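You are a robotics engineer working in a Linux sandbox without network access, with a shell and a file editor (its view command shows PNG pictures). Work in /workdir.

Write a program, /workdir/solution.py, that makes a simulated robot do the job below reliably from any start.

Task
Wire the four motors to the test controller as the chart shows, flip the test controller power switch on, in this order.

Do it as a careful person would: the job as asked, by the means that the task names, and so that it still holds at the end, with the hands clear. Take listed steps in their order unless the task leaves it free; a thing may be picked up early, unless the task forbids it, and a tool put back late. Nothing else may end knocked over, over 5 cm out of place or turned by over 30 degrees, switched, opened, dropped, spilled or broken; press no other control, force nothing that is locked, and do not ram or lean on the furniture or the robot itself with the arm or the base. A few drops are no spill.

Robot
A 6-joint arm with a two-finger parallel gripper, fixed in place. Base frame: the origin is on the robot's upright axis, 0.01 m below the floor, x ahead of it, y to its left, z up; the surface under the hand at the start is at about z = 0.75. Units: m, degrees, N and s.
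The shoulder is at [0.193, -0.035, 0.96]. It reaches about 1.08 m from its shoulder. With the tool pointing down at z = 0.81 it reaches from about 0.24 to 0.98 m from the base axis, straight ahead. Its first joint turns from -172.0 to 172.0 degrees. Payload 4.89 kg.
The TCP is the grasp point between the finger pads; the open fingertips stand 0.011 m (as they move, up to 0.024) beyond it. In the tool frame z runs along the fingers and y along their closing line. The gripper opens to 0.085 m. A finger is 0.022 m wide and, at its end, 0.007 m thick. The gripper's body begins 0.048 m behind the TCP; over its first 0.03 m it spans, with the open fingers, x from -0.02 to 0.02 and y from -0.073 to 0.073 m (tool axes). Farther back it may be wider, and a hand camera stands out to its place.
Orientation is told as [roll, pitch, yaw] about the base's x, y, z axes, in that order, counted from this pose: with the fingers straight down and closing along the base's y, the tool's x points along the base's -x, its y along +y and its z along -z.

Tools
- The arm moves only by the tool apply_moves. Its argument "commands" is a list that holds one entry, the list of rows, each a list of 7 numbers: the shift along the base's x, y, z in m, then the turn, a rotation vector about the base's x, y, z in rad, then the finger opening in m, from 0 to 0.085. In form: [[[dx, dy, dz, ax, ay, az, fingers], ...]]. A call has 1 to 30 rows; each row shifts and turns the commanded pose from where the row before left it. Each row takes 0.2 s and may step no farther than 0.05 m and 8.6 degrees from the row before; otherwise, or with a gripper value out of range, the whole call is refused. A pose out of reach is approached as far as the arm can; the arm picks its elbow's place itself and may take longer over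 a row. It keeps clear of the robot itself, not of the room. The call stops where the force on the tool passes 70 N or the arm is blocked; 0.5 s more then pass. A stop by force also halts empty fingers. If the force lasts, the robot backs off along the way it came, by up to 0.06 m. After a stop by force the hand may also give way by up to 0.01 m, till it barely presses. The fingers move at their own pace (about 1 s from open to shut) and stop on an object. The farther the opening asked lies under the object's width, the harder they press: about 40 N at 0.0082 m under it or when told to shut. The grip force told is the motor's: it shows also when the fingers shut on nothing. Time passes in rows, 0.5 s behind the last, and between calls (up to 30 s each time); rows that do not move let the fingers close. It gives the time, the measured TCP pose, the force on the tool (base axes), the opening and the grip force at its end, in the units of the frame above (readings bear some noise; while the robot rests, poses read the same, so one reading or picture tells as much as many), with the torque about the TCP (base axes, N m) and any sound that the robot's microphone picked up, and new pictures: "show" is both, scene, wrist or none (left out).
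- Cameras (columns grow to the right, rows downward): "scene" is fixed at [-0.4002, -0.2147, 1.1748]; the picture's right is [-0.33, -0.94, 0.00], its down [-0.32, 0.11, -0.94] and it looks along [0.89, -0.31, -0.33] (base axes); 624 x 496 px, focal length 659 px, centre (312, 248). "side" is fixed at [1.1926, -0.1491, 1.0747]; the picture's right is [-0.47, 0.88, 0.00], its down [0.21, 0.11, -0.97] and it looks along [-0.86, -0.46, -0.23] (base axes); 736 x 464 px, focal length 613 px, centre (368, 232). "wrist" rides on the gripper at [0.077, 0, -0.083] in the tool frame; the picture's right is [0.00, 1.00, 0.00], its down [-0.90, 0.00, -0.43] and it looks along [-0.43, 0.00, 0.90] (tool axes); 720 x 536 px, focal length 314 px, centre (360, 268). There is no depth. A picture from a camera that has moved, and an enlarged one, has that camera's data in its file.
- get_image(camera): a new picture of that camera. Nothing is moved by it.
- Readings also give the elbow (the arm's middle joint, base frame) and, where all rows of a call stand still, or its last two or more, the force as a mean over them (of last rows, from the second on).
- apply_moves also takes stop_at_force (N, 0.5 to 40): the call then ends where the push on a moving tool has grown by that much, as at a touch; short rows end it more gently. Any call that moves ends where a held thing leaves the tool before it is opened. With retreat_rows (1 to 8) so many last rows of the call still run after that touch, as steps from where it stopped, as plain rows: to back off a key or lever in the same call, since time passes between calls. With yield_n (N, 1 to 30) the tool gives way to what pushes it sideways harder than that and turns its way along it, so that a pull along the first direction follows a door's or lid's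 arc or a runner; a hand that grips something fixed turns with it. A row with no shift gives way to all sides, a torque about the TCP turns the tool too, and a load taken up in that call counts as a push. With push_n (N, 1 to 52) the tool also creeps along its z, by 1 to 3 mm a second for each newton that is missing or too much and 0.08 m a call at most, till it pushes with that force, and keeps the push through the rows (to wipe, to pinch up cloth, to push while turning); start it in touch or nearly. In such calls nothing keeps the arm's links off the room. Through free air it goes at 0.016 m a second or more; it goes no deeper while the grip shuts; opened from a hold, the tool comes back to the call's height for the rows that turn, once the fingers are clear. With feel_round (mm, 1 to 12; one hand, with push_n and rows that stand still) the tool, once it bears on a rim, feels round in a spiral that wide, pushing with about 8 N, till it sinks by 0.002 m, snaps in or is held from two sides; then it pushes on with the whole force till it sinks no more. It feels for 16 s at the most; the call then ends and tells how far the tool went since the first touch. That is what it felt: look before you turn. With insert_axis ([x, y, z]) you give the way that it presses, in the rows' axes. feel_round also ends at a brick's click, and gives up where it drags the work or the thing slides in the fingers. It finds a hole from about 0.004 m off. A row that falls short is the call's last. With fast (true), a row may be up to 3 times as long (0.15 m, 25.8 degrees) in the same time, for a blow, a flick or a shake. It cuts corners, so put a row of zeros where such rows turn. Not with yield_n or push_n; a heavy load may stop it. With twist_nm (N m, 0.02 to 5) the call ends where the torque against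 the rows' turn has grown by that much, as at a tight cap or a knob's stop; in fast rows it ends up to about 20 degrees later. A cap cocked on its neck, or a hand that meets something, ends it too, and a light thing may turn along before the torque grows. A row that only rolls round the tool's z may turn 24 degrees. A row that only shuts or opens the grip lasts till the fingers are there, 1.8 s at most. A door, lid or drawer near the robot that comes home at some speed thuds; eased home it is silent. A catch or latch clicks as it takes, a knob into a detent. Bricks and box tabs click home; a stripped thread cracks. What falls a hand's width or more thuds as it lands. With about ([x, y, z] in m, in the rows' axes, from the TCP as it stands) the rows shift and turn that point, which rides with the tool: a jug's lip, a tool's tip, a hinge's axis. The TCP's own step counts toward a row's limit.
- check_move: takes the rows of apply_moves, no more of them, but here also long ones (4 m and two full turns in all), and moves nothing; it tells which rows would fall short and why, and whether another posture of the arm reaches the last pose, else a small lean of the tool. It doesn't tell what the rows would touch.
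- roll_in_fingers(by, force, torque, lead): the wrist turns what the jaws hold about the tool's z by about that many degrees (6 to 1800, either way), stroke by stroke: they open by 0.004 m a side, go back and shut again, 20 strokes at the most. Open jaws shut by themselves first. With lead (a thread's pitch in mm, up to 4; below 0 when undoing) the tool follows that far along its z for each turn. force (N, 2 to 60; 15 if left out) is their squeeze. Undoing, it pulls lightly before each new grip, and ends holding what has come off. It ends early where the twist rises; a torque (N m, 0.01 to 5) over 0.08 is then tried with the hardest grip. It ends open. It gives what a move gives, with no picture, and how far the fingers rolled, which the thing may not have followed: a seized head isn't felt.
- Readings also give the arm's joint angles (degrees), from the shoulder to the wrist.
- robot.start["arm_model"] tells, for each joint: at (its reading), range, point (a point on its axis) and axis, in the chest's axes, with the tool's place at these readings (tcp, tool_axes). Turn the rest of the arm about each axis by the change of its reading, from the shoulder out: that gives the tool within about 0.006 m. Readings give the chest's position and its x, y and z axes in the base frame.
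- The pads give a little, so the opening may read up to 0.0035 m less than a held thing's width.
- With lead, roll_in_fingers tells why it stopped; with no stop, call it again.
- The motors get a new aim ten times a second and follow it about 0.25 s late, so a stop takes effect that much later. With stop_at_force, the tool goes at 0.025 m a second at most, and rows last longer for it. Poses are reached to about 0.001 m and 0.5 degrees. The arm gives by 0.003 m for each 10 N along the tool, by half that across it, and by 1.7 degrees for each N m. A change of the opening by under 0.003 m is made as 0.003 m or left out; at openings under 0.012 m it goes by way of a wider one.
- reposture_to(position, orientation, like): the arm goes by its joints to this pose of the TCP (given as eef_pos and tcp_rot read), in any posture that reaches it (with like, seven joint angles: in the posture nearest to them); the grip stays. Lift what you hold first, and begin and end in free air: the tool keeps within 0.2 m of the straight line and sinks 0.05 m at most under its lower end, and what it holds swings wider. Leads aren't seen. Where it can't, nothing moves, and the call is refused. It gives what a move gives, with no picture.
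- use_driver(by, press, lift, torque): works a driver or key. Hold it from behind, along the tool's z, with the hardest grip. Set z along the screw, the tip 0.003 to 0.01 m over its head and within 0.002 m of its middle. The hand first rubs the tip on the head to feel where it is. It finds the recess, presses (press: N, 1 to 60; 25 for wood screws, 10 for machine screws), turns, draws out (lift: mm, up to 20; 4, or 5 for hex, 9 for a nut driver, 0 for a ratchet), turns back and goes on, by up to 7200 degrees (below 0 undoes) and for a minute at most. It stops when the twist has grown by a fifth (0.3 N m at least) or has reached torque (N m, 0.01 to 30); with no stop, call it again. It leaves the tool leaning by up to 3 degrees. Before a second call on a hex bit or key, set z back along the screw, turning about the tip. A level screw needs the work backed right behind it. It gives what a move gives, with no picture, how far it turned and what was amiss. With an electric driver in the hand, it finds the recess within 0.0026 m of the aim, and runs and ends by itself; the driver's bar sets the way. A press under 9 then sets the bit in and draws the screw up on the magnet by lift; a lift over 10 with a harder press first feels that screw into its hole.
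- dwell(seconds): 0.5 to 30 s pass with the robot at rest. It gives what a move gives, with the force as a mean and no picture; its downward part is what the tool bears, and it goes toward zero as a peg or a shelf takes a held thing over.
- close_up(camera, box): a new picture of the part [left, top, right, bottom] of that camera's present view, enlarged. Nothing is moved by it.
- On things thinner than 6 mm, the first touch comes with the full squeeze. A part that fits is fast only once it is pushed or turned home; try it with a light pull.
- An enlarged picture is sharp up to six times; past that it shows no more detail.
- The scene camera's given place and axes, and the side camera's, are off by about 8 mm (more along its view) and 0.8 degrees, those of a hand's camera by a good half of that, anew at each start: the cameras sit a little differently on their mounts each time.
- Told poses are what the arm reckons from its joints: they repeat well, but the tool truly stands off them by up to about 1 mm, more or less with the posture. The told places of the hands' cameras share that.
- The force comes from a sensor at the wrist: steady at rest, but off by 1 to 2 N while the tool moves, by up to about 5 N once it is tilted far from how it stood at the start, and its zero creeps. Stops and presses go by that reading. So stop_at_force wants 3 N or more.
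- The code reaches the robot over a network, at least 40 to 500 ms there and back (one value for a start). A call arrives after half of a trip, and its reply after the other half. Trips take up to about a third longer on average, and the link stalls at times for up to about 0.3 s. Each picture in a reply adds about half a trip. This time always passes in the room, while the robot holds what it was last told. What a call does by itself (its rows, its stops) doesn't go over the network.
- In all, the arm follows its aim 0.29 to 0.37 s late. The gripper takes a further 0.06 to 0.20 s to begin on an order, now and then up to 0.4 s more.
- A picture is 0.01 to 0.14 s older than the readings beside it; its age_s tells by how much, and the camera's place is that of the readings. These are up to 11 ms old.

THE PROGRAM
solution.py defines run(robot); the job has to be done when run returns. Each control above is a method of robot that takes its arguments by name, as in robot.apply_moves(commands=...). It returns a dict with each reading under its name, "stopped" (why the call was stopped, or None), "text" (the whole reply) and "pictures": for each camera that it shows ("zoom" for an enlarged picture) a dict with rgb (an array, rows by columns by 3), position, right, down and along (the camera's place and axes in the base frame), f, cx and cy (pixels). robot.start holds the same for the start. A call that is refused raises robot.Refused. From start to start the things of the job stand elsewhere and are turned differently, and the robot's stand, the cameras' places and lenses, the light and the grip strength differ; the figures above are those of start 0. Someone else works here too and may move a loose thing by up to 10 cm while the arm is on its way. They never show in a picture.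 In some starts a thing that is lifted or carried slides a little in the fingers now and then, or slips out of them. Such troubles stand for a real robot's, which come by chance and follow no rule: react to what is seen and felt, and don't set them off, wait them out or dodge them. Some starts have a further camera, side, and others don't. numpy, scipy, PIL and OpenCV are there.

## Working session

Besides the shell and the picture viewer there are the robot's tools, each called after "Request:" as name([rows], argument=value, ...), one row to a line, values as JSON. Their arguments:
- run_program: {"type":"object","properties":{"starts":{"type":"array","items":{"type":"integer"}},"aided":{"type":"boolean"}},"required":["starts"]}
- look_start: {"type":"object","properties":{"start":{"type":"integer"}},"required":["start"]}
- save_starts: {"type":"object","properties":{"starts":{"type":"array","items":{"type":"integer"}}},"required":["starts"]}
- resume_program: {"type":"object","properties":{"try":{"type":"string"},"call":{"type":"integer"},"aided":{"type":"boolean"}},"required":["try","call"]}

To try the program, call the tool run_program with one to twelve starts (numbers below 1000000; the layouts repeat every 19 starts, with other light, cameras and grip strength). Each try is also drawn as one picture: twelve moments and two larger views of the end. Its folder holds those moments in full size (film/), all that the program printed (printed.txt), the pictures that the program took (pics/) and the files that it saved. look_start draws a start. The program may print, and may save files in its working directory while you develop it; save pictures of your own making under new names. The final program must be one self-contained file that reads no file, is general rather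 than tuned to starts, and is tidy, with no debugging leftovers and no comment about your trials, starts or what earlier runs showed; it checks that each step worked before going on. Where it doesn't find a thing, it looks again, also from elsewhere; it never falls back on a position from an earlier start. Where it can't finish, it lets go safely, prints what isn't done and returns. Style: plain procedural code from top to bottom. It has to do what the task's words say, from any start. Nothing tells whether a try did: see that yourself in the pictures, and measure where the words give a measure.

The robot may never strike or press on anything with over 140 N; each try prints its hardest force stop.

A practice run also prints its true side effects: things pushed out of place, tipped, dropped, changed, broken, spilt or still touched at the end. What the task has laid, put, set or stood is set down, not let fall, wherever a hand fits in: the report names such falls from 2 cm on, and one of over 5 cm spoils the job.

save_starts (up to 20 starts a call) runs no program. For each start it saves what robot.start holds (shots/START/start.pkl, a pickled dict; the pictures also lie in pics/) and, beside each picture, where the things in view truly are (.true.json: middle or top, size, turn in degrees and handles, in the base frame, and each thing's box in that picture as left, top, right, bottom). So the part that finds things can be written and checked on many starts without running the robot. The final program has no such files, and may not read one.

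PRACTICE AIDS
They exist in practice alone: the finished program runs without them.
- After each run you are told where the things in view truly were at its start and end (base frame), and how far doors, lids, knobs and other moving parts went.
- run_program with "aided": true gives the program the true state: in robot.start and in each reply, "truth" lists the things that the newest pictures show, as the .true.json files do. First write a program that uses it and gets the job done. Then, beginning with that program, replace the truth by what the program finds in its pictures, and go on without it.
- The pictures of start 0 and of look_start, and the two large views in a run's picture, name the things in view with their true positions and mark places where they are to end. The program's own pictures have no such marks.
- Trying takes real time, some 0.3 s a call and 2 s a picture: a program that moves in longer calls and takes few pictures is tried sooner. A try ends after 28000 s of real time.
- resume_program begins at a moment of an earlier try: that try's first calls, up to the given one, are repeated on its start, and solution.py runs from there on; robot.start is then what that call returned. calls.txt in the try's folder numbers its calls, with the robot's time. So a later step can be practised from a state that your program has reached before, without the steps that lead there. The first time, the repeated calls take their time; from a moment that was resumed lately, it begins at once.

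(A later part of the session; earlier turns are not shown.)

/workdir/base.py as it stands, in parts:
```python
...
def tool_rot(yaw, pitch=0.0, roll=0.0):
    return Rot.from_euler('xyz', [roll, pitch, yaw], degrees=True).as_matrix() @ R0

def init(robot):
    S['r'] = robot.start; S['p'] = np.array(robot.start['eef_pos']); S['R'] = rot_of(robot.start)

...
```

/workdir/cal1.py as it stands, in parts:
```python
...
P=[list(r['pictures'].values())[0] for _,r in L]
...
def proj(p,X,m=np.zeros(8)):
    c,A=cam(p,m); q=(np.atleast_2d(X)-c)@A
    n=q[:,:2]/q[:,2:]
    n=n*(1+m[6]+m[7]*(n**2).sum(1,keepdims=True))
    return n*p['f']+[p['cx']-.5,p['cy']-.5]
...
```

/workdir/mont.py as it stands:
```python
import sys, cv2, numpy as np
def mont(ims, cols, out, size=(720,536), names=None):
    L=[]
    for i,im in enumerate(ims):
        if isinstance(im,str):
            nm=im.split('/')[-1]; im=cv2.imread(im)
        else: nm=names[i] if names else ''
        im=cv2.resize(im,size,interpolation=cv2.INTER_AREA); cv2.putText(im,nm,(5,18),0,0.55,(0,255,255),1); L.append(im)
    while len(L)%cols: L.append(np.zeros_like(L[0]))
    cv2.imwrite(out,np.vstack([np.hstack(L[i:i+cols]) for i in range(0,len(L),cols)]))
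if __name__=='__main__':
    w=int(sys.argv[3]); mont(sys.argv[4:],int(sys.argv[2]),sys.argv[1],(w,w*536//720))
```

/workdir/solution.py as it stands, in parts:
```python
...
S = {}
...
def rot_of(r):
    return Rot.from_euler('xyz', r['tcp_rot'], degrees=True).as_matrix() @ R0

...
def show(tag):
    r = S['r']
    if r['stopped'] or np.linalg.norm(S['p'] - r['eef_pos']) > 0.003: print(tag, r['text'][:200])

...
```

```bash
cd /workdir && python3 - <<'EOF'
s=open('solution.py').read()
s=s.replace("""    if r['stopped'] or np.linalg.norm(S['p'] - r['eef_pos']) > 0.003: print(tag, r['text'][:200])""","""    if r['stopped'] or np.linalg.norm(S['p'] - r['eef_pos']) > 0.003: print(tag, 'STOPPED=', r['stopped'], r['text'].replace('\\n', ' | '))

go0 = go
def go(robot, p, R, f, **kw):
    r = go0(robot, p, R, f, **kw)
    if np.linalg.norm(S['p'] - r['eef_pos']) > 0.005:
        S['p'] = np.array(r['eef_pos']); S['R'] = rot_of(r)
        c = robot.check_move(commands=[[[*map(float, np.array(p) - S['p']), *map(float, Rot.from_matrix(R @ S['R'].T).as_rotvec()), f]]])
        print('CHECK', {k: v for k, v in c.items() if k != 'truth'})
        r = go0(robot, p, R, f, **kw)
        if np.linalg.norm(S['p'] - r['eef_pos']) > 0.005: raise SystemExit
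    return r""")
open('solution.py','w').write(s)
EOF
```

```text
(no output)
```

Request:
run_program(starts=[10,16], aided=true)

```text
start 10: the program ran to its end; ended at 23 s after 17 calls; force stops 0; side effects: none; picture: runs/006_start10/film.png
truly, at the start (base frame, m): red lead middle [0.107, -0.739, 0.745]; red plug middle [0.33, -0.767, 0.749], turned -93.0 degrees; red plug middle [-0.116, -0.711, 0.749], turned 83.0 degrees; green lead middle [0.069, -0.562, 0.745]; green plug middle [0.294, -0.582, 0.749], turned -95.0 degrees; green plug middle [-0.155, -0.541, 0.749], turned 85.0 degrees; blue lead middle [0.232, -0.733, 0.745]; blue plug middle [0.455, -0.768, 0.749], turned -103.0 degrees; blue plug middle [0.008, -0.704, 0.749], turned 82.0 degrees; yellow lead middle [0.128, -0.611, 0.745]; yellow plug middle [0.35, -0.65, 0.749], turned -100.0 degrees; yellow plug middle [-0.094, -0.571, 0.749], turned 80.0 degrees; test controller power switch middle [0.133, -0.821, 0.824], turned to -22.0 degrees (shut -22.0, open 22.0)
truly, at the end (base frame, m): red lead middle [0.107, -0.739, 0.745]; red plug middle [0.33, -0.767, 0.749], turned -93.0 degrees; red plug middle [-0.116, -0.711, 0.749], turned 83.0 degrees; green lead middle [0.069, -0.562, 0.745]; green plug middle [0.294, -0.582, 0.749], turned -95.0 degrees; green plug middle [-0.155, -0.541, 0.749], turned 85.0 degrees; blue lead middle [0.232, -0.733, 0.745]; blue plug middle [0.455, -0.768, 0.749], turned -103.0 degrees; blue plug middle [0.008, -0.704, 0.749], turned 82.0 degrees; yellow lead middle [0.128, -0.611, 0.745]; yellow plug middle [0.35, -0.65, 0.749], turned -100.0 degrees; yellow plug middle [-0.094, -0.571, 0.749], turned 80.0 degrees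; test controller power switch middle [0.133, -0.821, 0.824], turned to -22.0 degrees (shut -22.0, open 22.0)
truly, parts that move: test controller power switch turns from -22 (shut) to 22 (open) degrees: -22 at the start, -22 to -22 on the way, -22 at the end
want [-0.0916 -0.5511  0.869 ] STOPPED= None time: 21.6 | eef_pos: [-0.0306, -0.632, 0.8858] | tcp_rot: [0.0, 0.0, -97.0] | force: [0.2, 0.1, -0.3] | ft_torque: [-0.03, 0.03, -0.01] | opening: 0.0851 | grip_force: 0.0 | joint angles: [-110.2, 27.1, 0.0, 95.4, 122.5, 90.0, -13.3] | elbow: [-0.0001, -0.1839, 1.3381] | out of reach, approached as far as the arm can: row 5 (row 5: the arm would meet the robot's body; short by 0.031 m and 0.0 degrees) | joints allow a turn about the tool's z of: [180.0, -160.0] | chest position: [-0.0003, 0.0, 0.9601] | chest axes: [[1.0, 0.0, 0.0], [0.0, 1.0, 0.0], [0.0, 0.0, 1.0]]
CHECK {'stopped': None, 'text': "would fall short: row 1 (row 1: the arm would meet the robot's body; short by 0.103 m and 0.0 degrees; no clear posture reaches the last pose from here; it does with the tool turned by [4.0, 30.0, 0.0] degrees about the base axes)", 'would fall short': "row 1 (row 1: the arm would meet the robot's body; short by 0.103 m and 0.0 degrees; no clear posture reaches the last pose from here; it does with the tool turned by [4.0, 30.0, 0.0] degrees about the base axes)", 'pictures': {}}
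want [-0.0916 -0.5511  0.869 ] STOPPED= None time: 22.9 | eef_pos: [-0.0307, -0.6319, 0.886] | tcp_rot: [-0.1, 0.0, -97.0] | force: [0.0, 0.1, -0.3] | ft_torque: [-0.02, 0.0, 0.0] | opening: 0.0851 | grip_force: 0.1 | joint angles: [-110.2, 27.1, 0.0, 95.3, 122.4, 90.1, -13.3] | elbow: [-0.0001, -0.1839, 1.3381] | out of reach, approached as far as the arm can: row 1 (row 1: the arm would meet the robot's body; short by 0.034 m and 0.0 degrees) | joints allow a turn about the tool's z of: [180.0, -160.0] | chest position: [-0.0003, 0.0, 0.9601] | chest axes: [[1.0, 0.0, 0.0], [0.0, 1.0, 0.0], [0.0, 0.0, 1.0]]

start 16: the program ran to its end; ended at 2 s after 3 calls; force stops 0; side effects: none; picture: runs/006_start16/film.png
truly, at the start (base frame, m): red lead middle [0.45, -0.594, 0.746]; red plug middle [0.673, -0.578, 0.75], turned -90.0 degrees; red plug middle [0.231, -0.642, 0.75], turned 102.0 degrees; green lead middle [0.242, -0.465, 0.745]; green plug middle [0.464, -0.502, 0.75], turned -100.0 degrees; green plug middle [0.02, -0.426, 0.75], turned 80.0 degrees; blue lead middle [0.322, -0.612, 0.745]; blue plug middle [0.544, -0.632, 0.75], turned -92.0 degrees; blue plug middle [0.103, -0.57, 0.75], turned 84.0 degrees; yellow lead middle [0.338, -0.442, 0.746]; yellow plug middle [0.563, -0.435, 0.75], turned -88.0 degrees; yellow plug middle [0.113, -0.46, 0.75], turned 101.0 degrees; test controller power switch middle [0.248, -0.693, 0.825], turned to -22.0 degrees (shut -22.0, open 22.0)
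truly, at the end (base frame, m): red lead middle [0.45, -0.594, 0.746]; red plug middle [0.673, -0.578, 0.75], turned -90.0 degrees; red plug middle [0.231, -0.642, 0.75], turned 102.0 degrees; green lead middle [0.242, -0.465, 0.745]; green plug middle [0.464, -0.502, 0.75], turned -100.0 degrees; green plug middle [0.02, -0.426, 0.75], turned 80.0 degrees; blue lead middle [0.322, -0.612, 0.745]; blue plug middle [0.544, -0.632, 0.75], turned -92.0 degrees; blue plug middle [0.103, -0.57, 0.75], turned 84.0 degrees; yellow lead middle [0.338, -0.442, 0.746]; yellow plug middle [0.563, -0.435, 0.75], turned -88.0 degrees; yellow plug middle [0.113, -0.46, 0.75], turned 101.0 degrees; test controller power switch middle [0.248, -0.693, 0.825], turned to -22.0 degrees (shut -22.0, open 22.0)
truly, parts that move: test controller power switch turns from -22 (shut) to 22 (open) degrees: -22 at the start, -22 to -22 on the way, -22 at the end
want [ 0.3068 -0.4999  1.103 ] STOPPED= None time: 0.9 | eef_pos: [-0.1883, -0.7526, 1.0051] | tcp_rot: [0.0, 0.0, 0.0] | force: [0.1, 0.1, -0.2] | ft_torque: [-0.01, 0.02, 0.01] | opening: 0.0851 | grip_force: 0.1 | joint angles: [-118.0, 43.0, 0.0, 50.5, 93.5, 90.0, -118.0] | elbow: [-0.0699, -0.2592, 1.2711] | out of reach, approached as far as the arm can: row 1 (row 1: the arm would meet the robot's body; short by 0.038 m and 6.0 degrees) | joints allow a turn about the tool's z of: [10.0, -50.0] | chest position: [0.0001, 0.0, 0.9599] | chest axes: [[1.0, 0.0, 0.0], [0.0, 1.0, 0.0], [0.0, 0.0, 1.0]]
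CHECK {'stopped': None, 'text': "would fall short: row 1 (row 1: the arm would meet the robot's body; short by 0.564 m and 92.0 degrees; another posture of the arm reaches the last pose)", 'would fall short': "row 1 (row 1: the arm would meet the robot's body; short by 0.564 m and 92.0 degrees; another posture of the arm reaches the last pose)", 'pictures': {}}
want [ 0.3068 -0.4999  1.103 ] STOPPED= None time: 2.0 | eef_pos: [-0.1883, -0.7526, 1.0052] | tcp_rot: [0.0, 0.0, 0.0] | force: [0.1, 0.1, -0.2] | ft_torque: [0.0, 0.01, 0.0] | opening: 0.0851 | grip_force: 0.0 | joint angles: [-118.0, 43.0, 0.0, 50.5, 93.5, 90.0, -118.0] | elbow: [-0.0699, -0.2592, 1.2711] | out of reach, approached as far as the arm can: row 1 (row 1: the arm would meet the robot's body; short by 0.038 m and 6.0 degrees) | joints allow a turn about the tool's z of: [10.0, -50.0] | chest position: [0.0001, 0.0, 0.9599] | chest axes: [[1.0, 0.0, 0.0], [0.0, 1.0, 0.0], [0.0, 0.0, 1.0]]
```

```bash
cd /workdir && cat base.py > solution.py; cat >> solution.py <<'EOF'
import re
def run(robot):
    init(robot)
    go(robot, [0.3, -0.55, 1.0], tool_rot(-90), 0.085)
    p0 = S['p']
    for z in (0.77, 0.80, 0.87, 0.95, 1.1):
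        out = []
        for y in (-0.35, -0.4, -0.45, -0.5, -0.55, -0.6, -0.65, -0.7, -0.75, -0.8):
            a = np.array([0.2, y, z])
            t = robot.check_move(commands=[[[*map(float, a - p0), 0, 0, 0, 0.03], [-0.6, 0, 0, 0, 0, 0, 0.03]]])['text']
            m = re.search(r'row 2: ([^;]*); short by ([\d.]+)', t)
            if m:
                x = -0.4 + float(m.group(2))
                j1 = np.degrees(np.arctan2(y, x - 0.06) - np.arcsin(0.133 / np.hypot(y, x - 0.06)))
                out.append('%.2f:%.3f(%.1f)%s' % (y, x, j1, '' if 'body' in m.group(1) else m.group(1)))
            else: out.append(t)
        print(z, ' '.join(out))
    for z in (0.77, 0.87, 1.1):
        out = []
        for y in (-0.3, -0.45, -0.6, -0.75):
            a = np.array([0.4, y, z])
            t = robot.check_move(commands=[[[*map(float, a - p0), 0, 0, 0, 0.03], [0.7, 0, 0, 0, 0, 0, 0.03]]])['text']
            m = re.search(r'row 2: ([^;]*); short by ([\d.]+)', t)
            x = 1.1 - float(m.group(2))
            out.append('%.2f:%.3f(%.3f)' % (y, x, np.hypot(x - 0.06, y)))
        print(z, ' '.join(out), t)
    print(robot.check_move(commands=[[[0.01, 0, 0, 0, 0, 0, 0.03]]]))
EOF
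```

```text
(no output)
```

Request:
run_program(starts=[10])

```text
start 10: the program ran to its end; ended at 20 s after 64 calls; force stops 0; side effects: none; picture: runs/007_start10/film.png
truly, at the start (base frame, m): red lead middle [0.107, -0.739, 0.745]; red plug middle [0.33, -0.767, 0.749], turned -93.0 degrees; red plug middle [-0.116, -0.711, 0.749], turned 83.0 degrees; green lead middle [0.069, -0.562, 0.745]; green plug middle [0.294, -0.582, 0.749], turned -95.0 degrees; green plug middle [-0.155, -0.541, 0.749], turned 85.0 degrees; blue lead middle [0.232, -0.733, 0.745]; blue plug middle [0.455, -0.768, 0.749], turned -103.0 degrees; blue plug middle [0.008, -0.704, 0.749], turned 82.0 degrees; yellow lead middle [0.128, -0.611, 0.745]; yellow plug middle [0.35, -0.65, 0.749], turned -100.0 degrees; yellow plug middle [-0.094, -0.571, 0.749], turned 80.0 degrees; test controller power switch middle [0.133, -0.821, 0.824], turned to -22.0 degrees (shut -22.0, open 22.0)
truly, at the end (base frame, m): red lead middle [0.107, -0.739, 0.745]; red plug middle [0.33, -0.767, 0.749], turned -93.0 degrees; red plug middle [-0.116, -0.711, 0.749], turned 83.0 degrees; green lead middle [0.069, -0.562, 0.745]; green plug middle [0.294, -0.582, 0.749], turned -95.0 degrees; green plug middle [-0.155, -0.541, 0.749], turned 85.0 degrees; blue lead middle [0.232, -0.733, 0.745]; blue plug middle [0.455, -0.768, 0.749], turned -103.0 degrees; blue plug middle [0.008, -0.704, 0.749], turned 82.0 degrees; yellow lead middle [0.128, -0.611, 0.745]; yellow plug middle [0.35, -0.65, 0.749], turned -100.0 degrees; yellow plug middle [-0.094, -0.571, 0.749], turned 80.0 degrees; test controller power switch middle [0.133, -0.821, 0.824], turned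 to -22.0 degrees (shut -22.0, open 22.0)
truly, parts that move: test controller power switch turns from -22 (shut) to 22 (open) degrees: -22 at the start, -22 to -22 on the way, -22 at the end
want [ 0.3  -0.55  1.  ] time: 3.9 | eef_pos: [0.2992, -0.5505, 0.9999] | tcp_rot: [-0.2, 0.1, -90.1] | force: [0.3, 0.2, -0.1] | ft_torque: [-0.04, 0.04, 0.0] | opening: 0.0851 | grip_force: 0.0
0.77 -0.35:0.101(-105.5) -0.40:0.066(-108.6) -0.45:0.041(-109.6) -0.50:0.034(-108.4) -0.55:-0.003(-110.4) -0.60:-0.051(-113.1) -0.65:-0.114(-116.4) every row is in reach every row is in reach every row is in reach
0.8 -0.35:0.100(-105.7) -0.40:0.070(-108.0) -0.45:0.004(-114.1) -0.50:0.031(-108.7) -0.55:0.011(-109.0) -0.60:-0.034(-111.6) -0.65:-0.085(-114.1) every row is in reach every row is in reach every row is in reach
0.87 -0.35:0.095(-106.5) -0.40:0.078(-106.8) -0.45:0.001(-114.5) -0.50:-0.019(-114.2) -0.55:0.011(-109.0) -0.60:-0.006(-109.0) -0.65:-0.055(-111.7) -0.70:-0.111(-114.4) every row is in reach -0.80:-0.382(-127.3)joint 3 at its end (1 is at the shoulder)
0.95 -0.35:0.091(-107.2) -0.40:0.083(-106.1) -0.45:0.014(-112.9) -0.50:-0.020(-114.3) -0.55:-0.041(-114.2) -0.60:0.000(-108.5) -0.65:-0.033(-109.8) -0.70:-0.085(-112.4) every row is in reach -0.80:-0.341(-125.2)joint 3 at its end (1 is at the shoulder)
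1.1 -0.35:0.091(-107.2) -0.40:0.086(-105.7) -0.45:0.027(-111.3) -0.50:-0.022(-114.5) -0.55:-0.042(-114.3) -0.60:-0.031(-111.3) -0.65:-0.016(-108.4) -0.70:-0.069(-111.2) -0.75:-0.309(-125.4)joint 3 at its end (1 is at the shoulder) -0.80:-0.180(-115.9)joint 3 at its end (1 is at the shoulder)
0.77 -0.30:0.936(0.926) -0.45:0.869(0.926) -0.60:0.765(0.926) -0.75:0.604(0.927) would fall short: row 2 (row 2: joint 3 at its end (1 is at the shoulder); short by 0.496 m and 0.0 degrees; no clear posture reaches the last pose from here)
0.87 -0.30:0.923(0.914) -0.45:0.855(0.914) -0.60:0.749(0.914) -0.75:0.582(0.914) would fall short: row 2 (row 2: joint 3 at its end (1 is at the shoulder); short by 0.518 m and 0.0 degrees; no clear posture reaches the last pose from here)
1.1 -0.30:0.838(0.834) -0.45:0.763(0.835) -0.60:0.640(0.835) -0.75:0.429(0.836) would fall short: row 2 (row 2: joint 3 at its end (1 is at the shoulder); short by 0.671 m and 0.0 degrees; no clear posture reaches the last pose from here)
{'stopped': None, 'text': 'every row is in reach', 'every row is in reach': '', 'pictures': {}}
```

View /workdir/runs/006_start10/film.png

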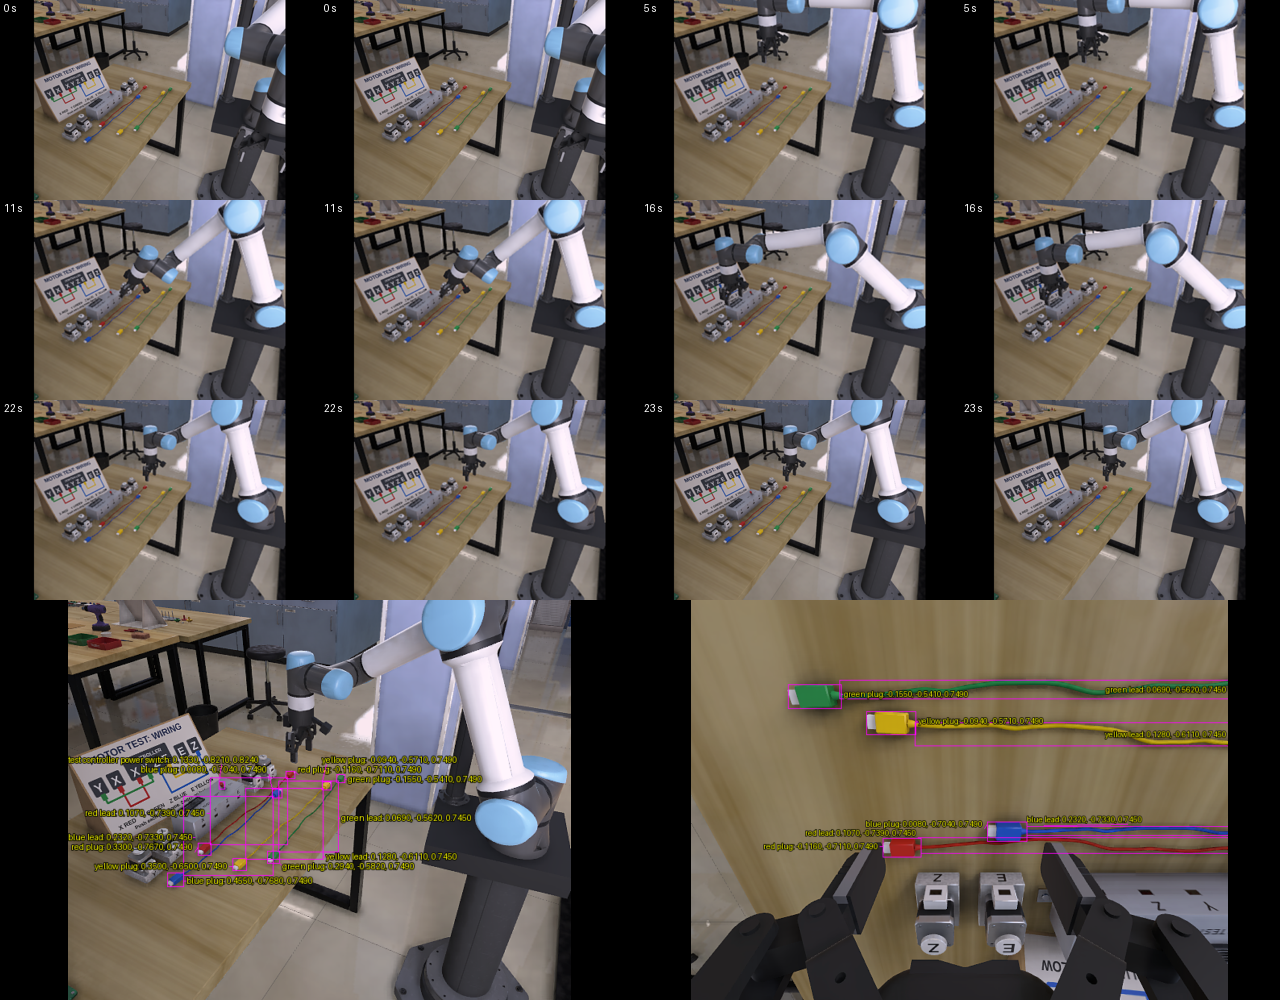

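```bash
cd /workdir && python3 - <<'EOF'
import pickle,cv2,numpy as np
from mont import mont
A=[];B=[];N=[];M=[]
for s in [1,3,6,7,8,9,10,13,14,15,18]:
    L=pickle.load(open(f'runs/005_start{s}/log.pkl','rb'))
    ps=[list(r['pictures'].values())[0] for _,r in L]
    if s==1: print([(p['rgb'].shape,p['f'],p['cx'],p['cy']) for p in ps])
    ims=[p['rgb'][:,:,::-1].copy() for p in ps]
    A.append(ims[0][:400]);N.append(str(s))
    B+= [ims[8],ims[9],ims[11]];M+=[str(s)]*3
mont(A,3,'tmp/a.png',(630,350),N);mont(B,6,'tmp/b.png',(300,224),M)
EOF
```

```text
[((536, 720, 3), 313.6, 360.0, 268.0), ((536, 720, 3), 525.2, 603.0, 448.9), ((536, 720, 3), 525.2, 117.0, 448.9), ((536, 720, 3), 313.6, 360.0, 268.0), ((536, 720, 3), 313.6, 360.0, 268.0), ((536, 720, 3), 313.6, 360.0, 268.0), ((536, 720, 3), 313.6, 360.0, 268.0), ((536, 720, 3), 313.6, 360.0, 268.0), ((536, 720, 3), 933.8, 360.0, 232.3), ((536, 720, 3), 933.8, 360.0, 351.4), ((536, 720, 3), 933.8, 360.0, 232.3), ((536, 720, 3), 933.8, 360.0, 351.4)]
```

View /workdir/tmp/a.png

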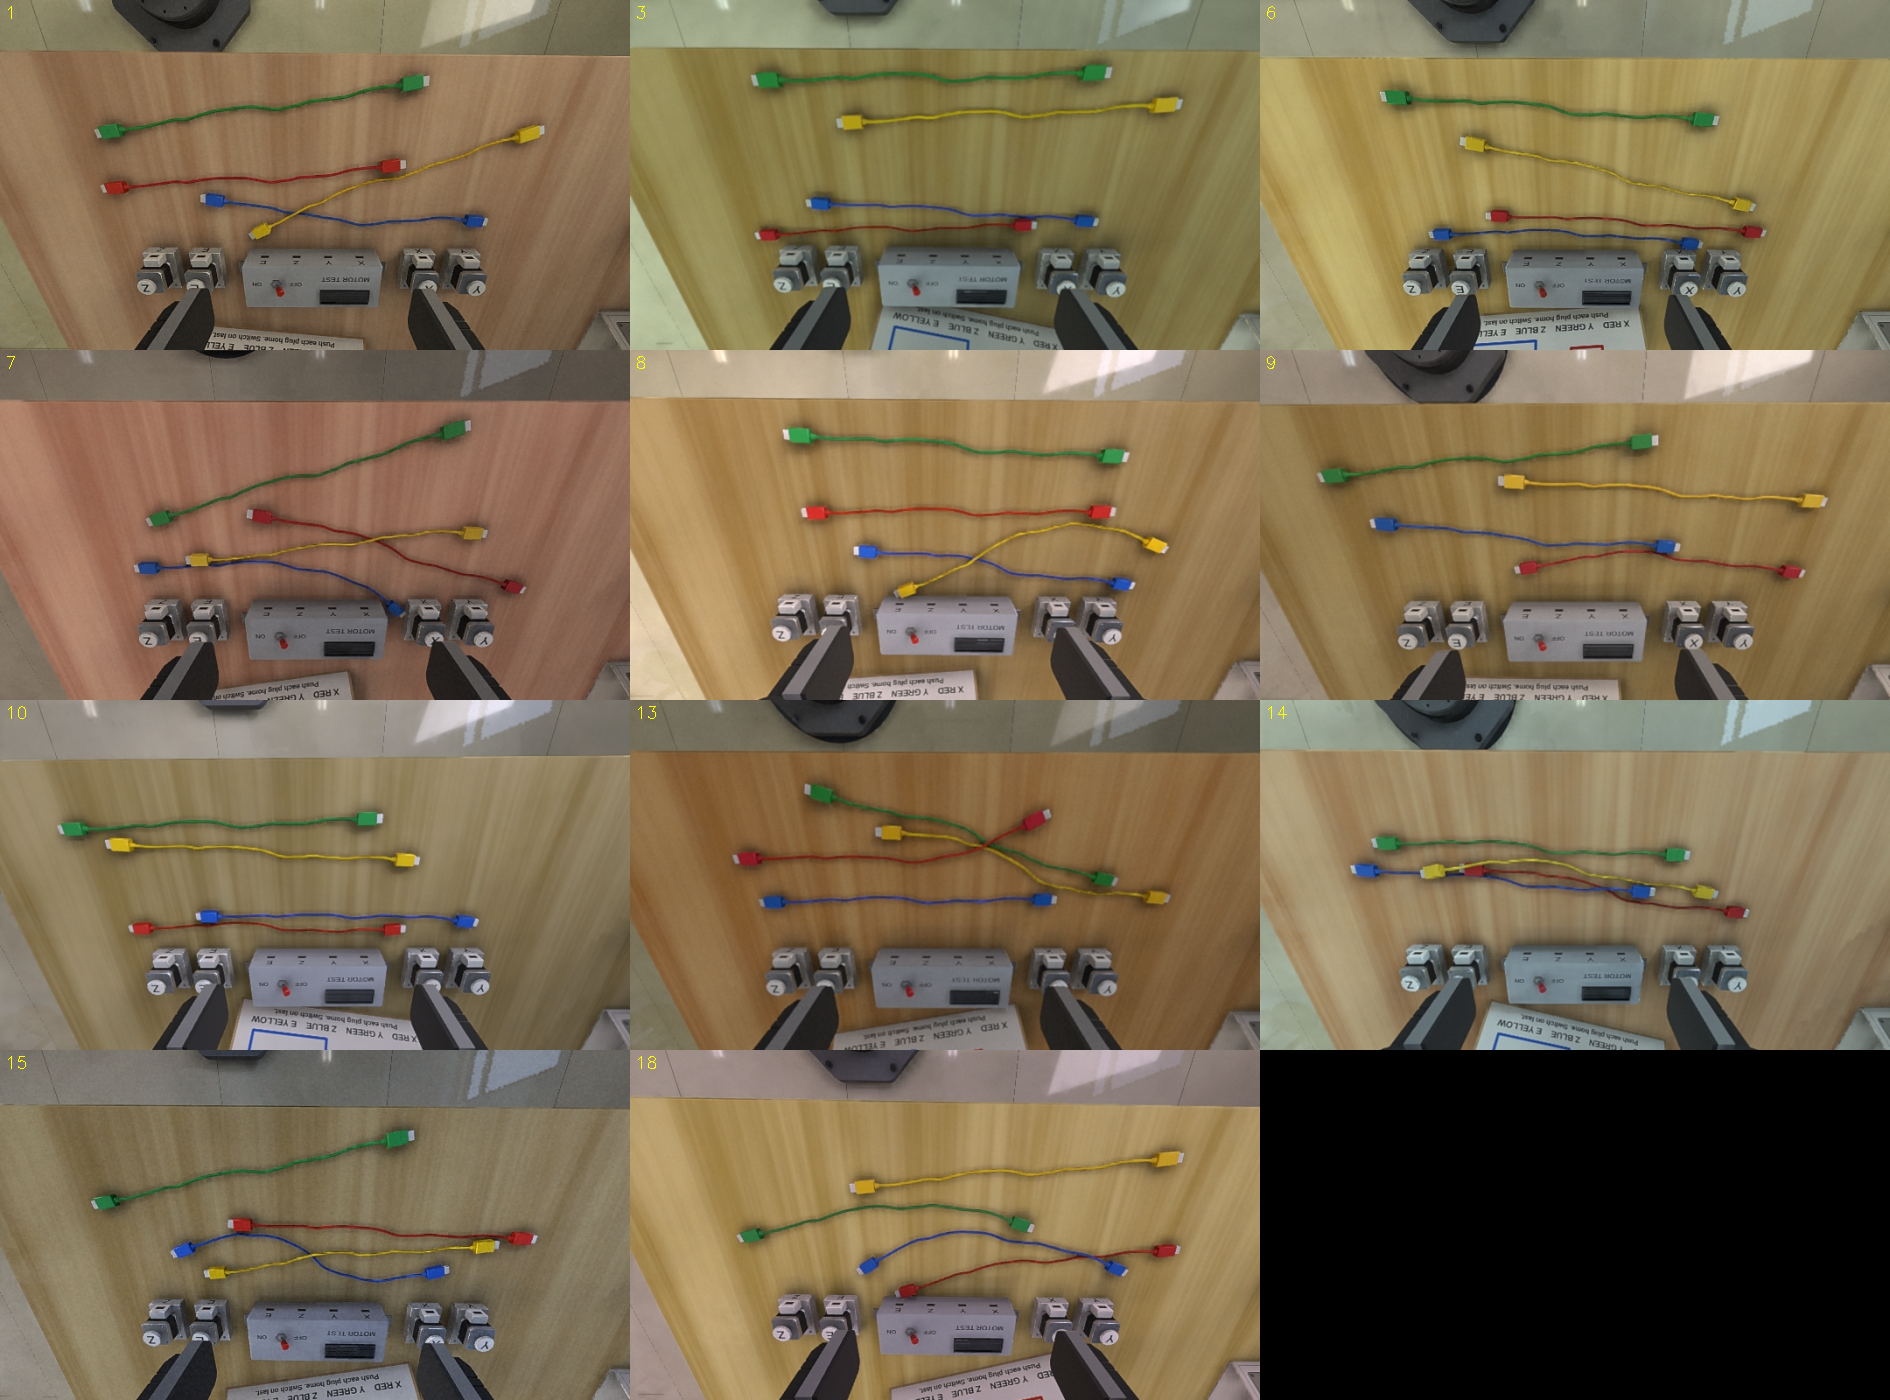

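View /workdir/tmp/b.png

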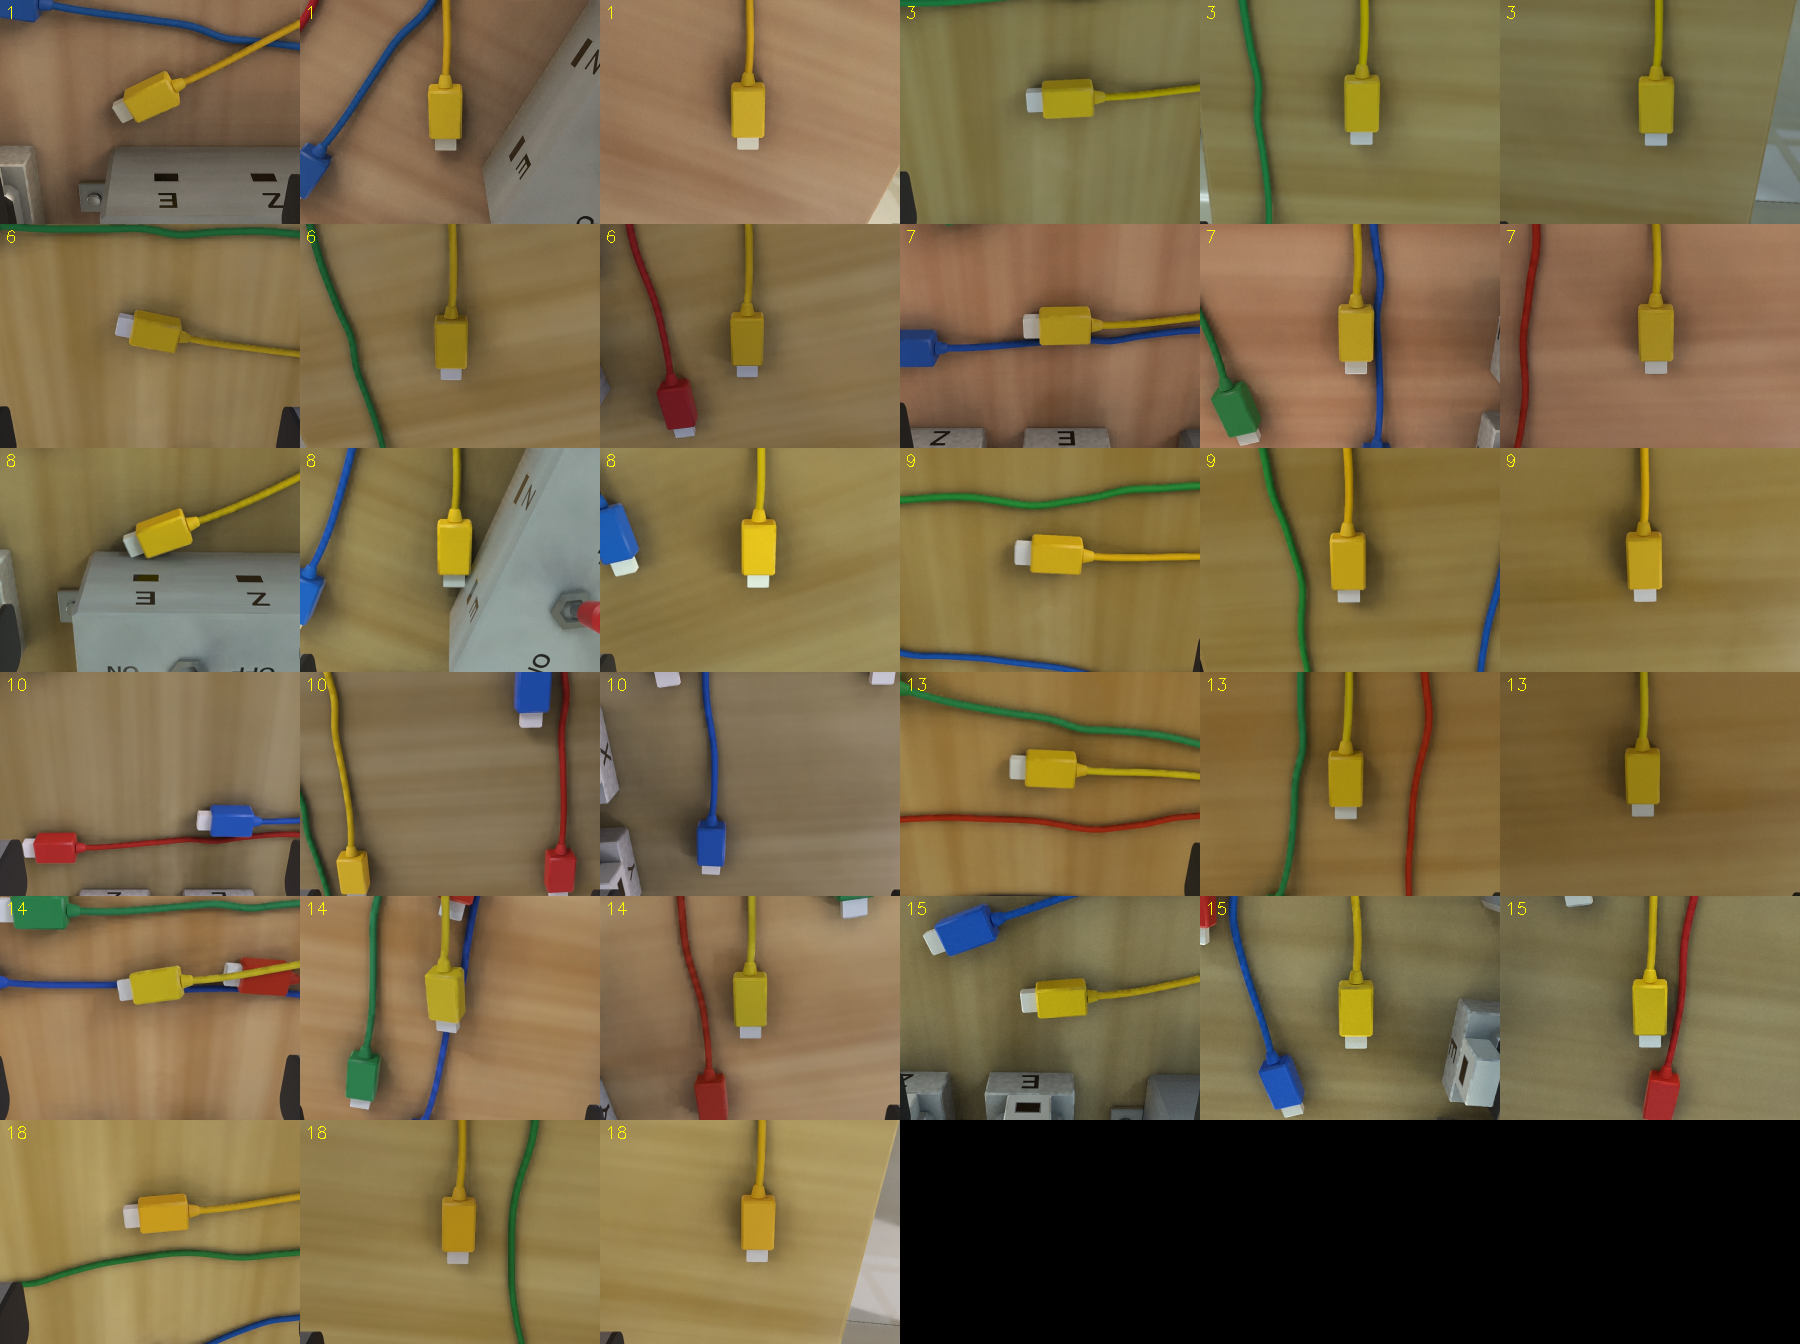

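```bash
cd /workdir && python3 - <<'EOF'
import pickle,cv2,numpy as np
from mont import mont
A=[];N=[]
def chroma(rgb,s=0.8):
    x=cv2.GaussianBlur(rgb.astype(np.float32),(0,0),s)+8
    return np.log(x[...,0]/x[...,1]),np.log(x[...,1]/x[...,2]),np.log(x[...,1])
for s in [3,6,9,13,15,18]:
    L=pickle.load(open(f'runs/005_start{s}/log.pkl','rb'))
    ps=[list(r['pictures'].values())[0] for _,r in L]
    for k in (2,11):
        a,b,g=chroma(ps[k]['rgb'])
        a0,b0=np.median(a),np.median(b)
        print(s,k,round(a0,2),round(b0,2))
        H,_,_=np.histogram2d(b.ravel(),a.ravel(),bins=(200,200),range=((-1,2),(-1.5,2)))
        H=(np.log1p(H)/np.log1p(H).max()*255).astype('uint8')[::-1]
        A.append(cv2.applyColorMap(np.clip((b-b0+0.3)*255/1.2,0,255).astype('uint8'),cv2.COLORMAP_TURBO));N.append(str(s))
        A.append(cv2.applyColorMap(H,cv2.COLORMAP_TURBO));N.append('')
mont(A,4,'tmp/a.png',(420,260),N)
EOF
```

```text
3 2 0.05 0.37
3 11 0.06 0.4
6 2 0.15 0.33
6 11 0.16 0.36
9 2 0.14 0.52
9 11 0.16 0.57
13 2 0.2 0.52
13 11 0.22 0.57
15 2 0.05 0.31
15 11 0.07 0.32
18 2 0.13 0.42
18 11 0.14 0.45
```

View /workdir/tmp/a.png

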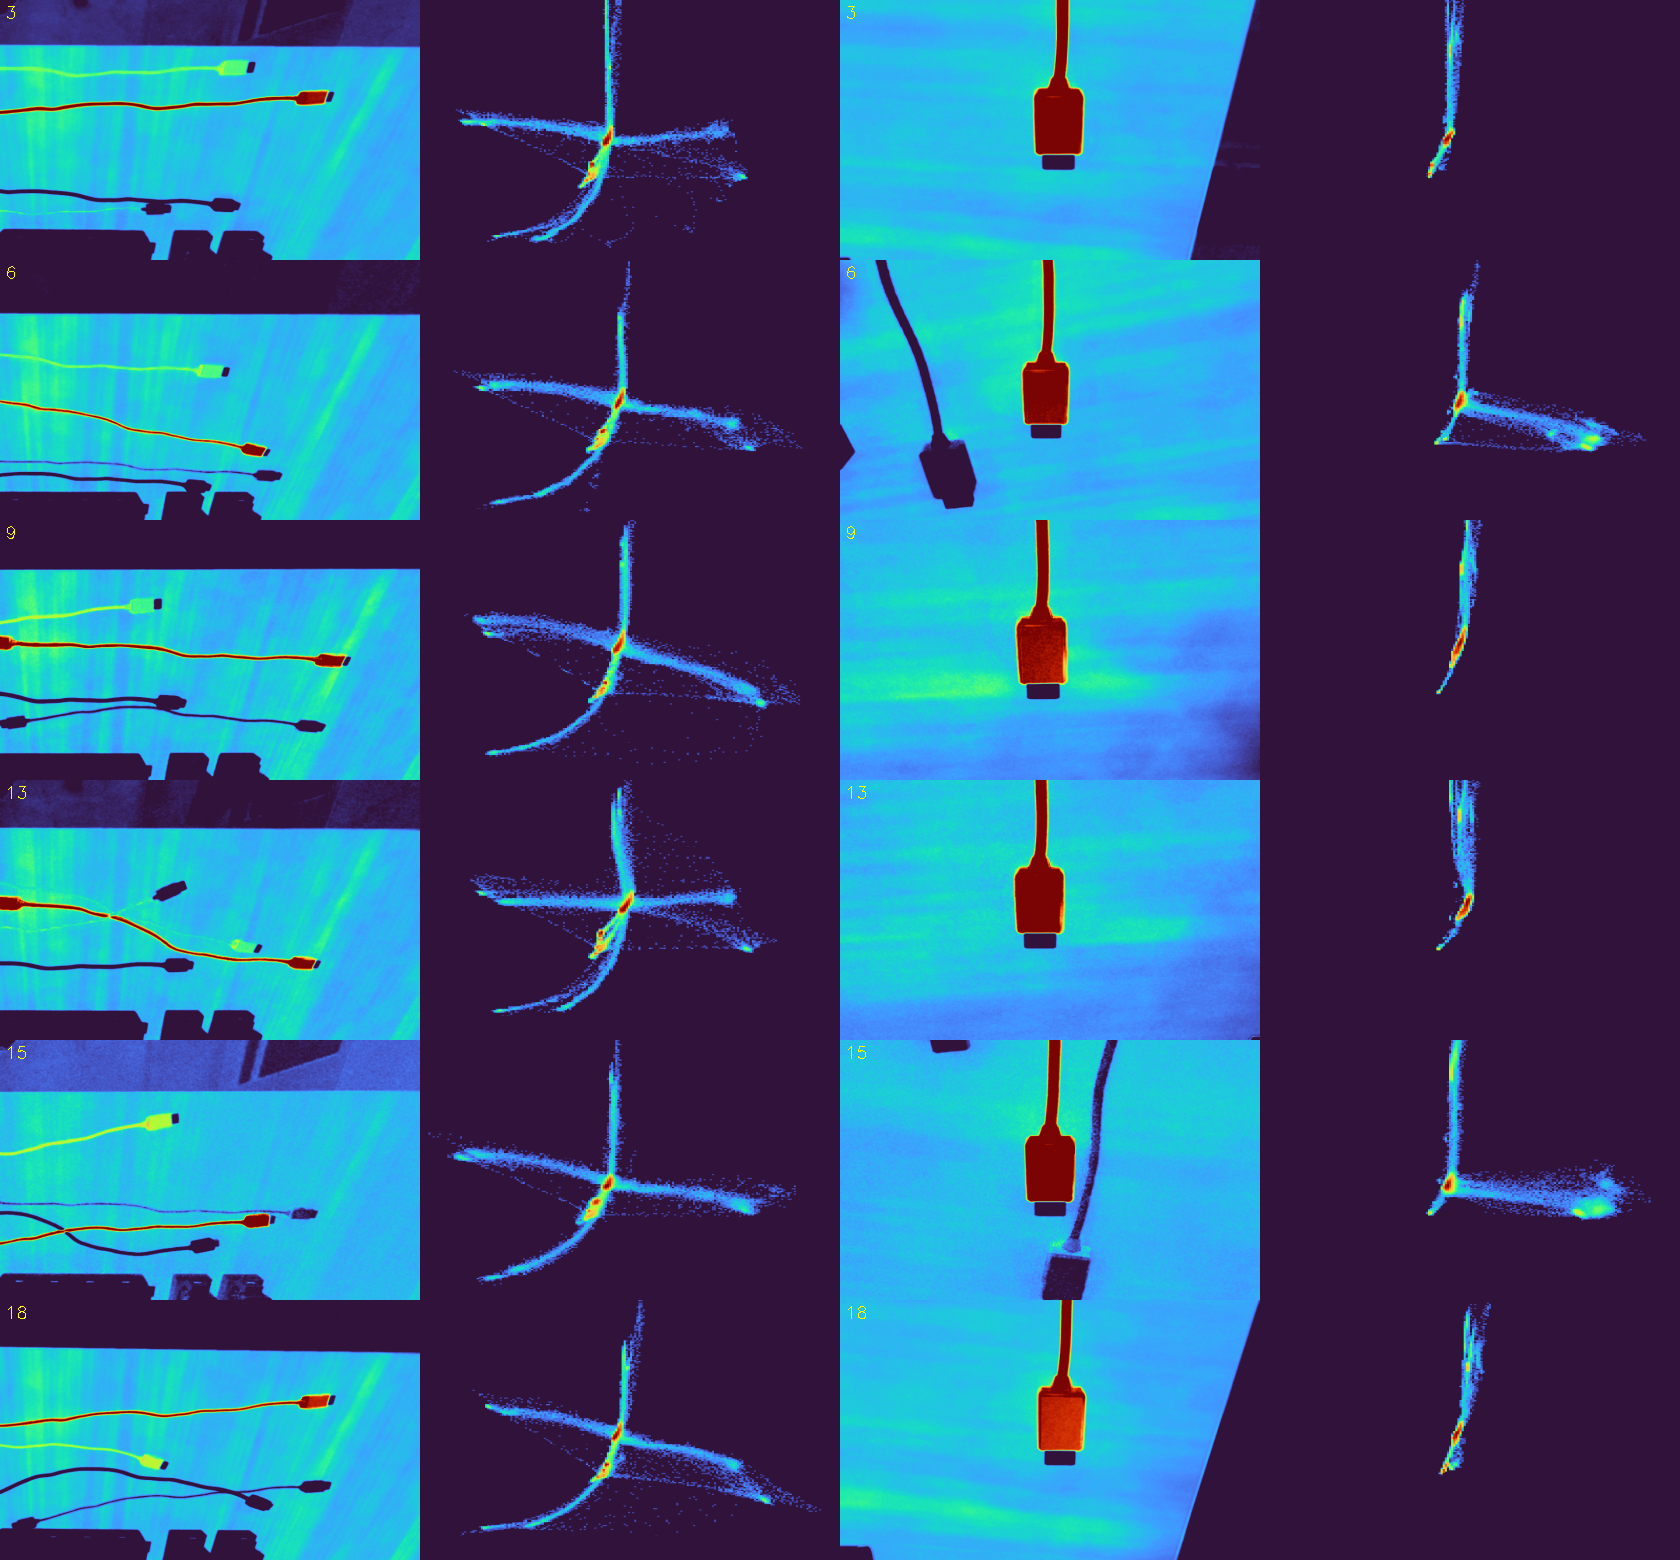

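```bash
cd /workdir && cat > geo.py <<'EOF'
from cal1 import *
from mont import mont
m,X=pickle.load(open('tmp/cal0.pkl','rb'))
a=np.radians(4.335);u=np.array([np.cos(a),np.sin(a),0]);n=np.array([-u[1],u[0],0]);o=np.array([0.4369,-0.6835,0.7501]);F=np.array([u,n,[0,0,1]])
def box(lo,hi):
    c=np.array([[x,y,z] for x in (lo[0],hi[0]) for y in (lo[1],hi[1]) for z in (lo[2],hi[2])])
    return [(c[i],c[j]) for i in range(8) for j in range(i) if bin(i^j).count('1')==1]
E=box([-.12,-.07,0],[.12,0,.062])+box([-.14,-.045,0],[.14,-.025,.003])
for s in (-.27,-.19,.19,.27):
    E+=box([s-.028,-.063,0],[s+.028,-.003,.016])+box([s-.021,-.053,.016],[s+.021,-.011,.056])+box([s-.013,-.011,.021],[s+.013,0,.047])+box([s-.014,-.046,.066],[s+.014,-.018,.071])
pv=np.array([-.06,-.035,.064]);d=np.array([np.sin(np.radians(22)),0,np.cos(np.radians(22))])
E+=[(pv,pv+d*.025),(pv+d*.025-[.004,0,0],pv+d*.025+[.004,0,0]),(pv+d*.013-[.004,0,0],pv+d*.013+[.004,0,0])]
ims=[]
for i,crop in ((13,None),(17,None),(2,(180,160,480,384)),(12,(400,180,640,358))):
    im=cv2.resize(P[i]['rgb'][:,:,::-1].copy(),None,fx=3,fy=3,interpolation=cv2.INTER_CUBIC)
    for p,q in E:
        uv=(proj(P[i],o+np.array([p,q])@F,m)+.5)*3-.5
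        cv2.line(im,tuple(uv[0].round().astype(int)),tuple(uv[1].round().astype(int)),(0,255,0),1 if crop else 3)
    if crop: im=im[crop[1]*3:crop[3]*3,crop[0]*3:crop[2]*3]
    ims.append(im)
mont(ims,2,'tmp/a.png')

from scipy.spatial import ConvexHull
def chamf(lo,hi,c):
    out=[]
    for x in (0,1):
        for y in (0,1):
            for z in (0,1):
                p=np.where([x,y,z],hi,lo);s=np.where([x,y,z],-1,1)*c
                out+=[p+s*k for k in ([0,1,1],[1,0,1],[1,1,0])]
    return np.array(out)
obs=[]
for p in P[22:28]:
    x=cv2.GaussianBlur(p['rgb'].astype(np.float32),(0,0),1)
    body=(x[...,2]-x[...,0]>15).astype('uint8')
    tip=((x[...,2]-x[...,0]<15)&(x[...,2]>0.78*x[...,0])).astype('uint8')
    tip=cv2.morphologyEx(tip,cv2.MORPH_OPEN,np.ones((7,7)))
    cb=max(cv2.findContours(body,0,1)[0],key=len)[::3,0].astype(float);ct=max(cv2.findContours(tip,0,1)[0],key=len)[::2,0]
    ct=ct[cv2.dilate(body,np.ones((9,9)))[ct[:,1],ct[:,0]]==0].astype(float)
    obs.append((p,cb,ct))
def sd(uv,q):
    e=ConvexHull(uv).equations
    return (q@e[:,:2].T+e[:,2]).max(1)+0.5
def res(v):
    R=Rot.from_euler('z',v[3]*10).as_matrix();out=[]
    B=chamf(np.array([-v[4],-v[5],-v[6]]),np.array([0,v[5],v[6]]),v[7])
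    T=np.array([[x,sy*(v[9]-k),sz*(v[10]-k)] for x,k in ((0,0),(v[8]-v[11],0),(v[8],v[11])) for sy in (1,-1) for sz in (1,-1)])
    for i,(p,cb,ct) in enumerate(obs):
        off=v[12+2*i:14+2*i]*1e4
        out+=[sd(proj(p,v[:3]+B@R.T,m)+off,cb),sd(proj(p,v[:3]+T@R.T,m)+off,ct),off*0.3]
    return np.concatenate(out)
v=np.r_[0.710,-0.5235,0.757,np.radians(10)/10,.028,.009,.007,.0015,.009,.006,.0035,.0006,np.zeros(12)]
for fs in (8,2,1):
    s=least_squares(res,v,loss='cauchy',f_scale=fs,x_scale=1e-3,diff_step=None);v=s.x
print(v[:4],v[4:12]*1000,v[12:]*1e4,np.median(abs(s.fun)))
EOF
python3 geo.py
```

```text
[ 0.7104 -0.5241  0.7572  0.0169] [28.2997  9.0557  7.1462  1.3634  8.9528  6.0833  3.1044  0.8546] [-6.3654  1.5476 -4.282   1.6604  0.7484 -0.3442 -0.7198 -1.9901  0.5803  0.8117  3.9312 -0.1136] 0.40627923274249156
```

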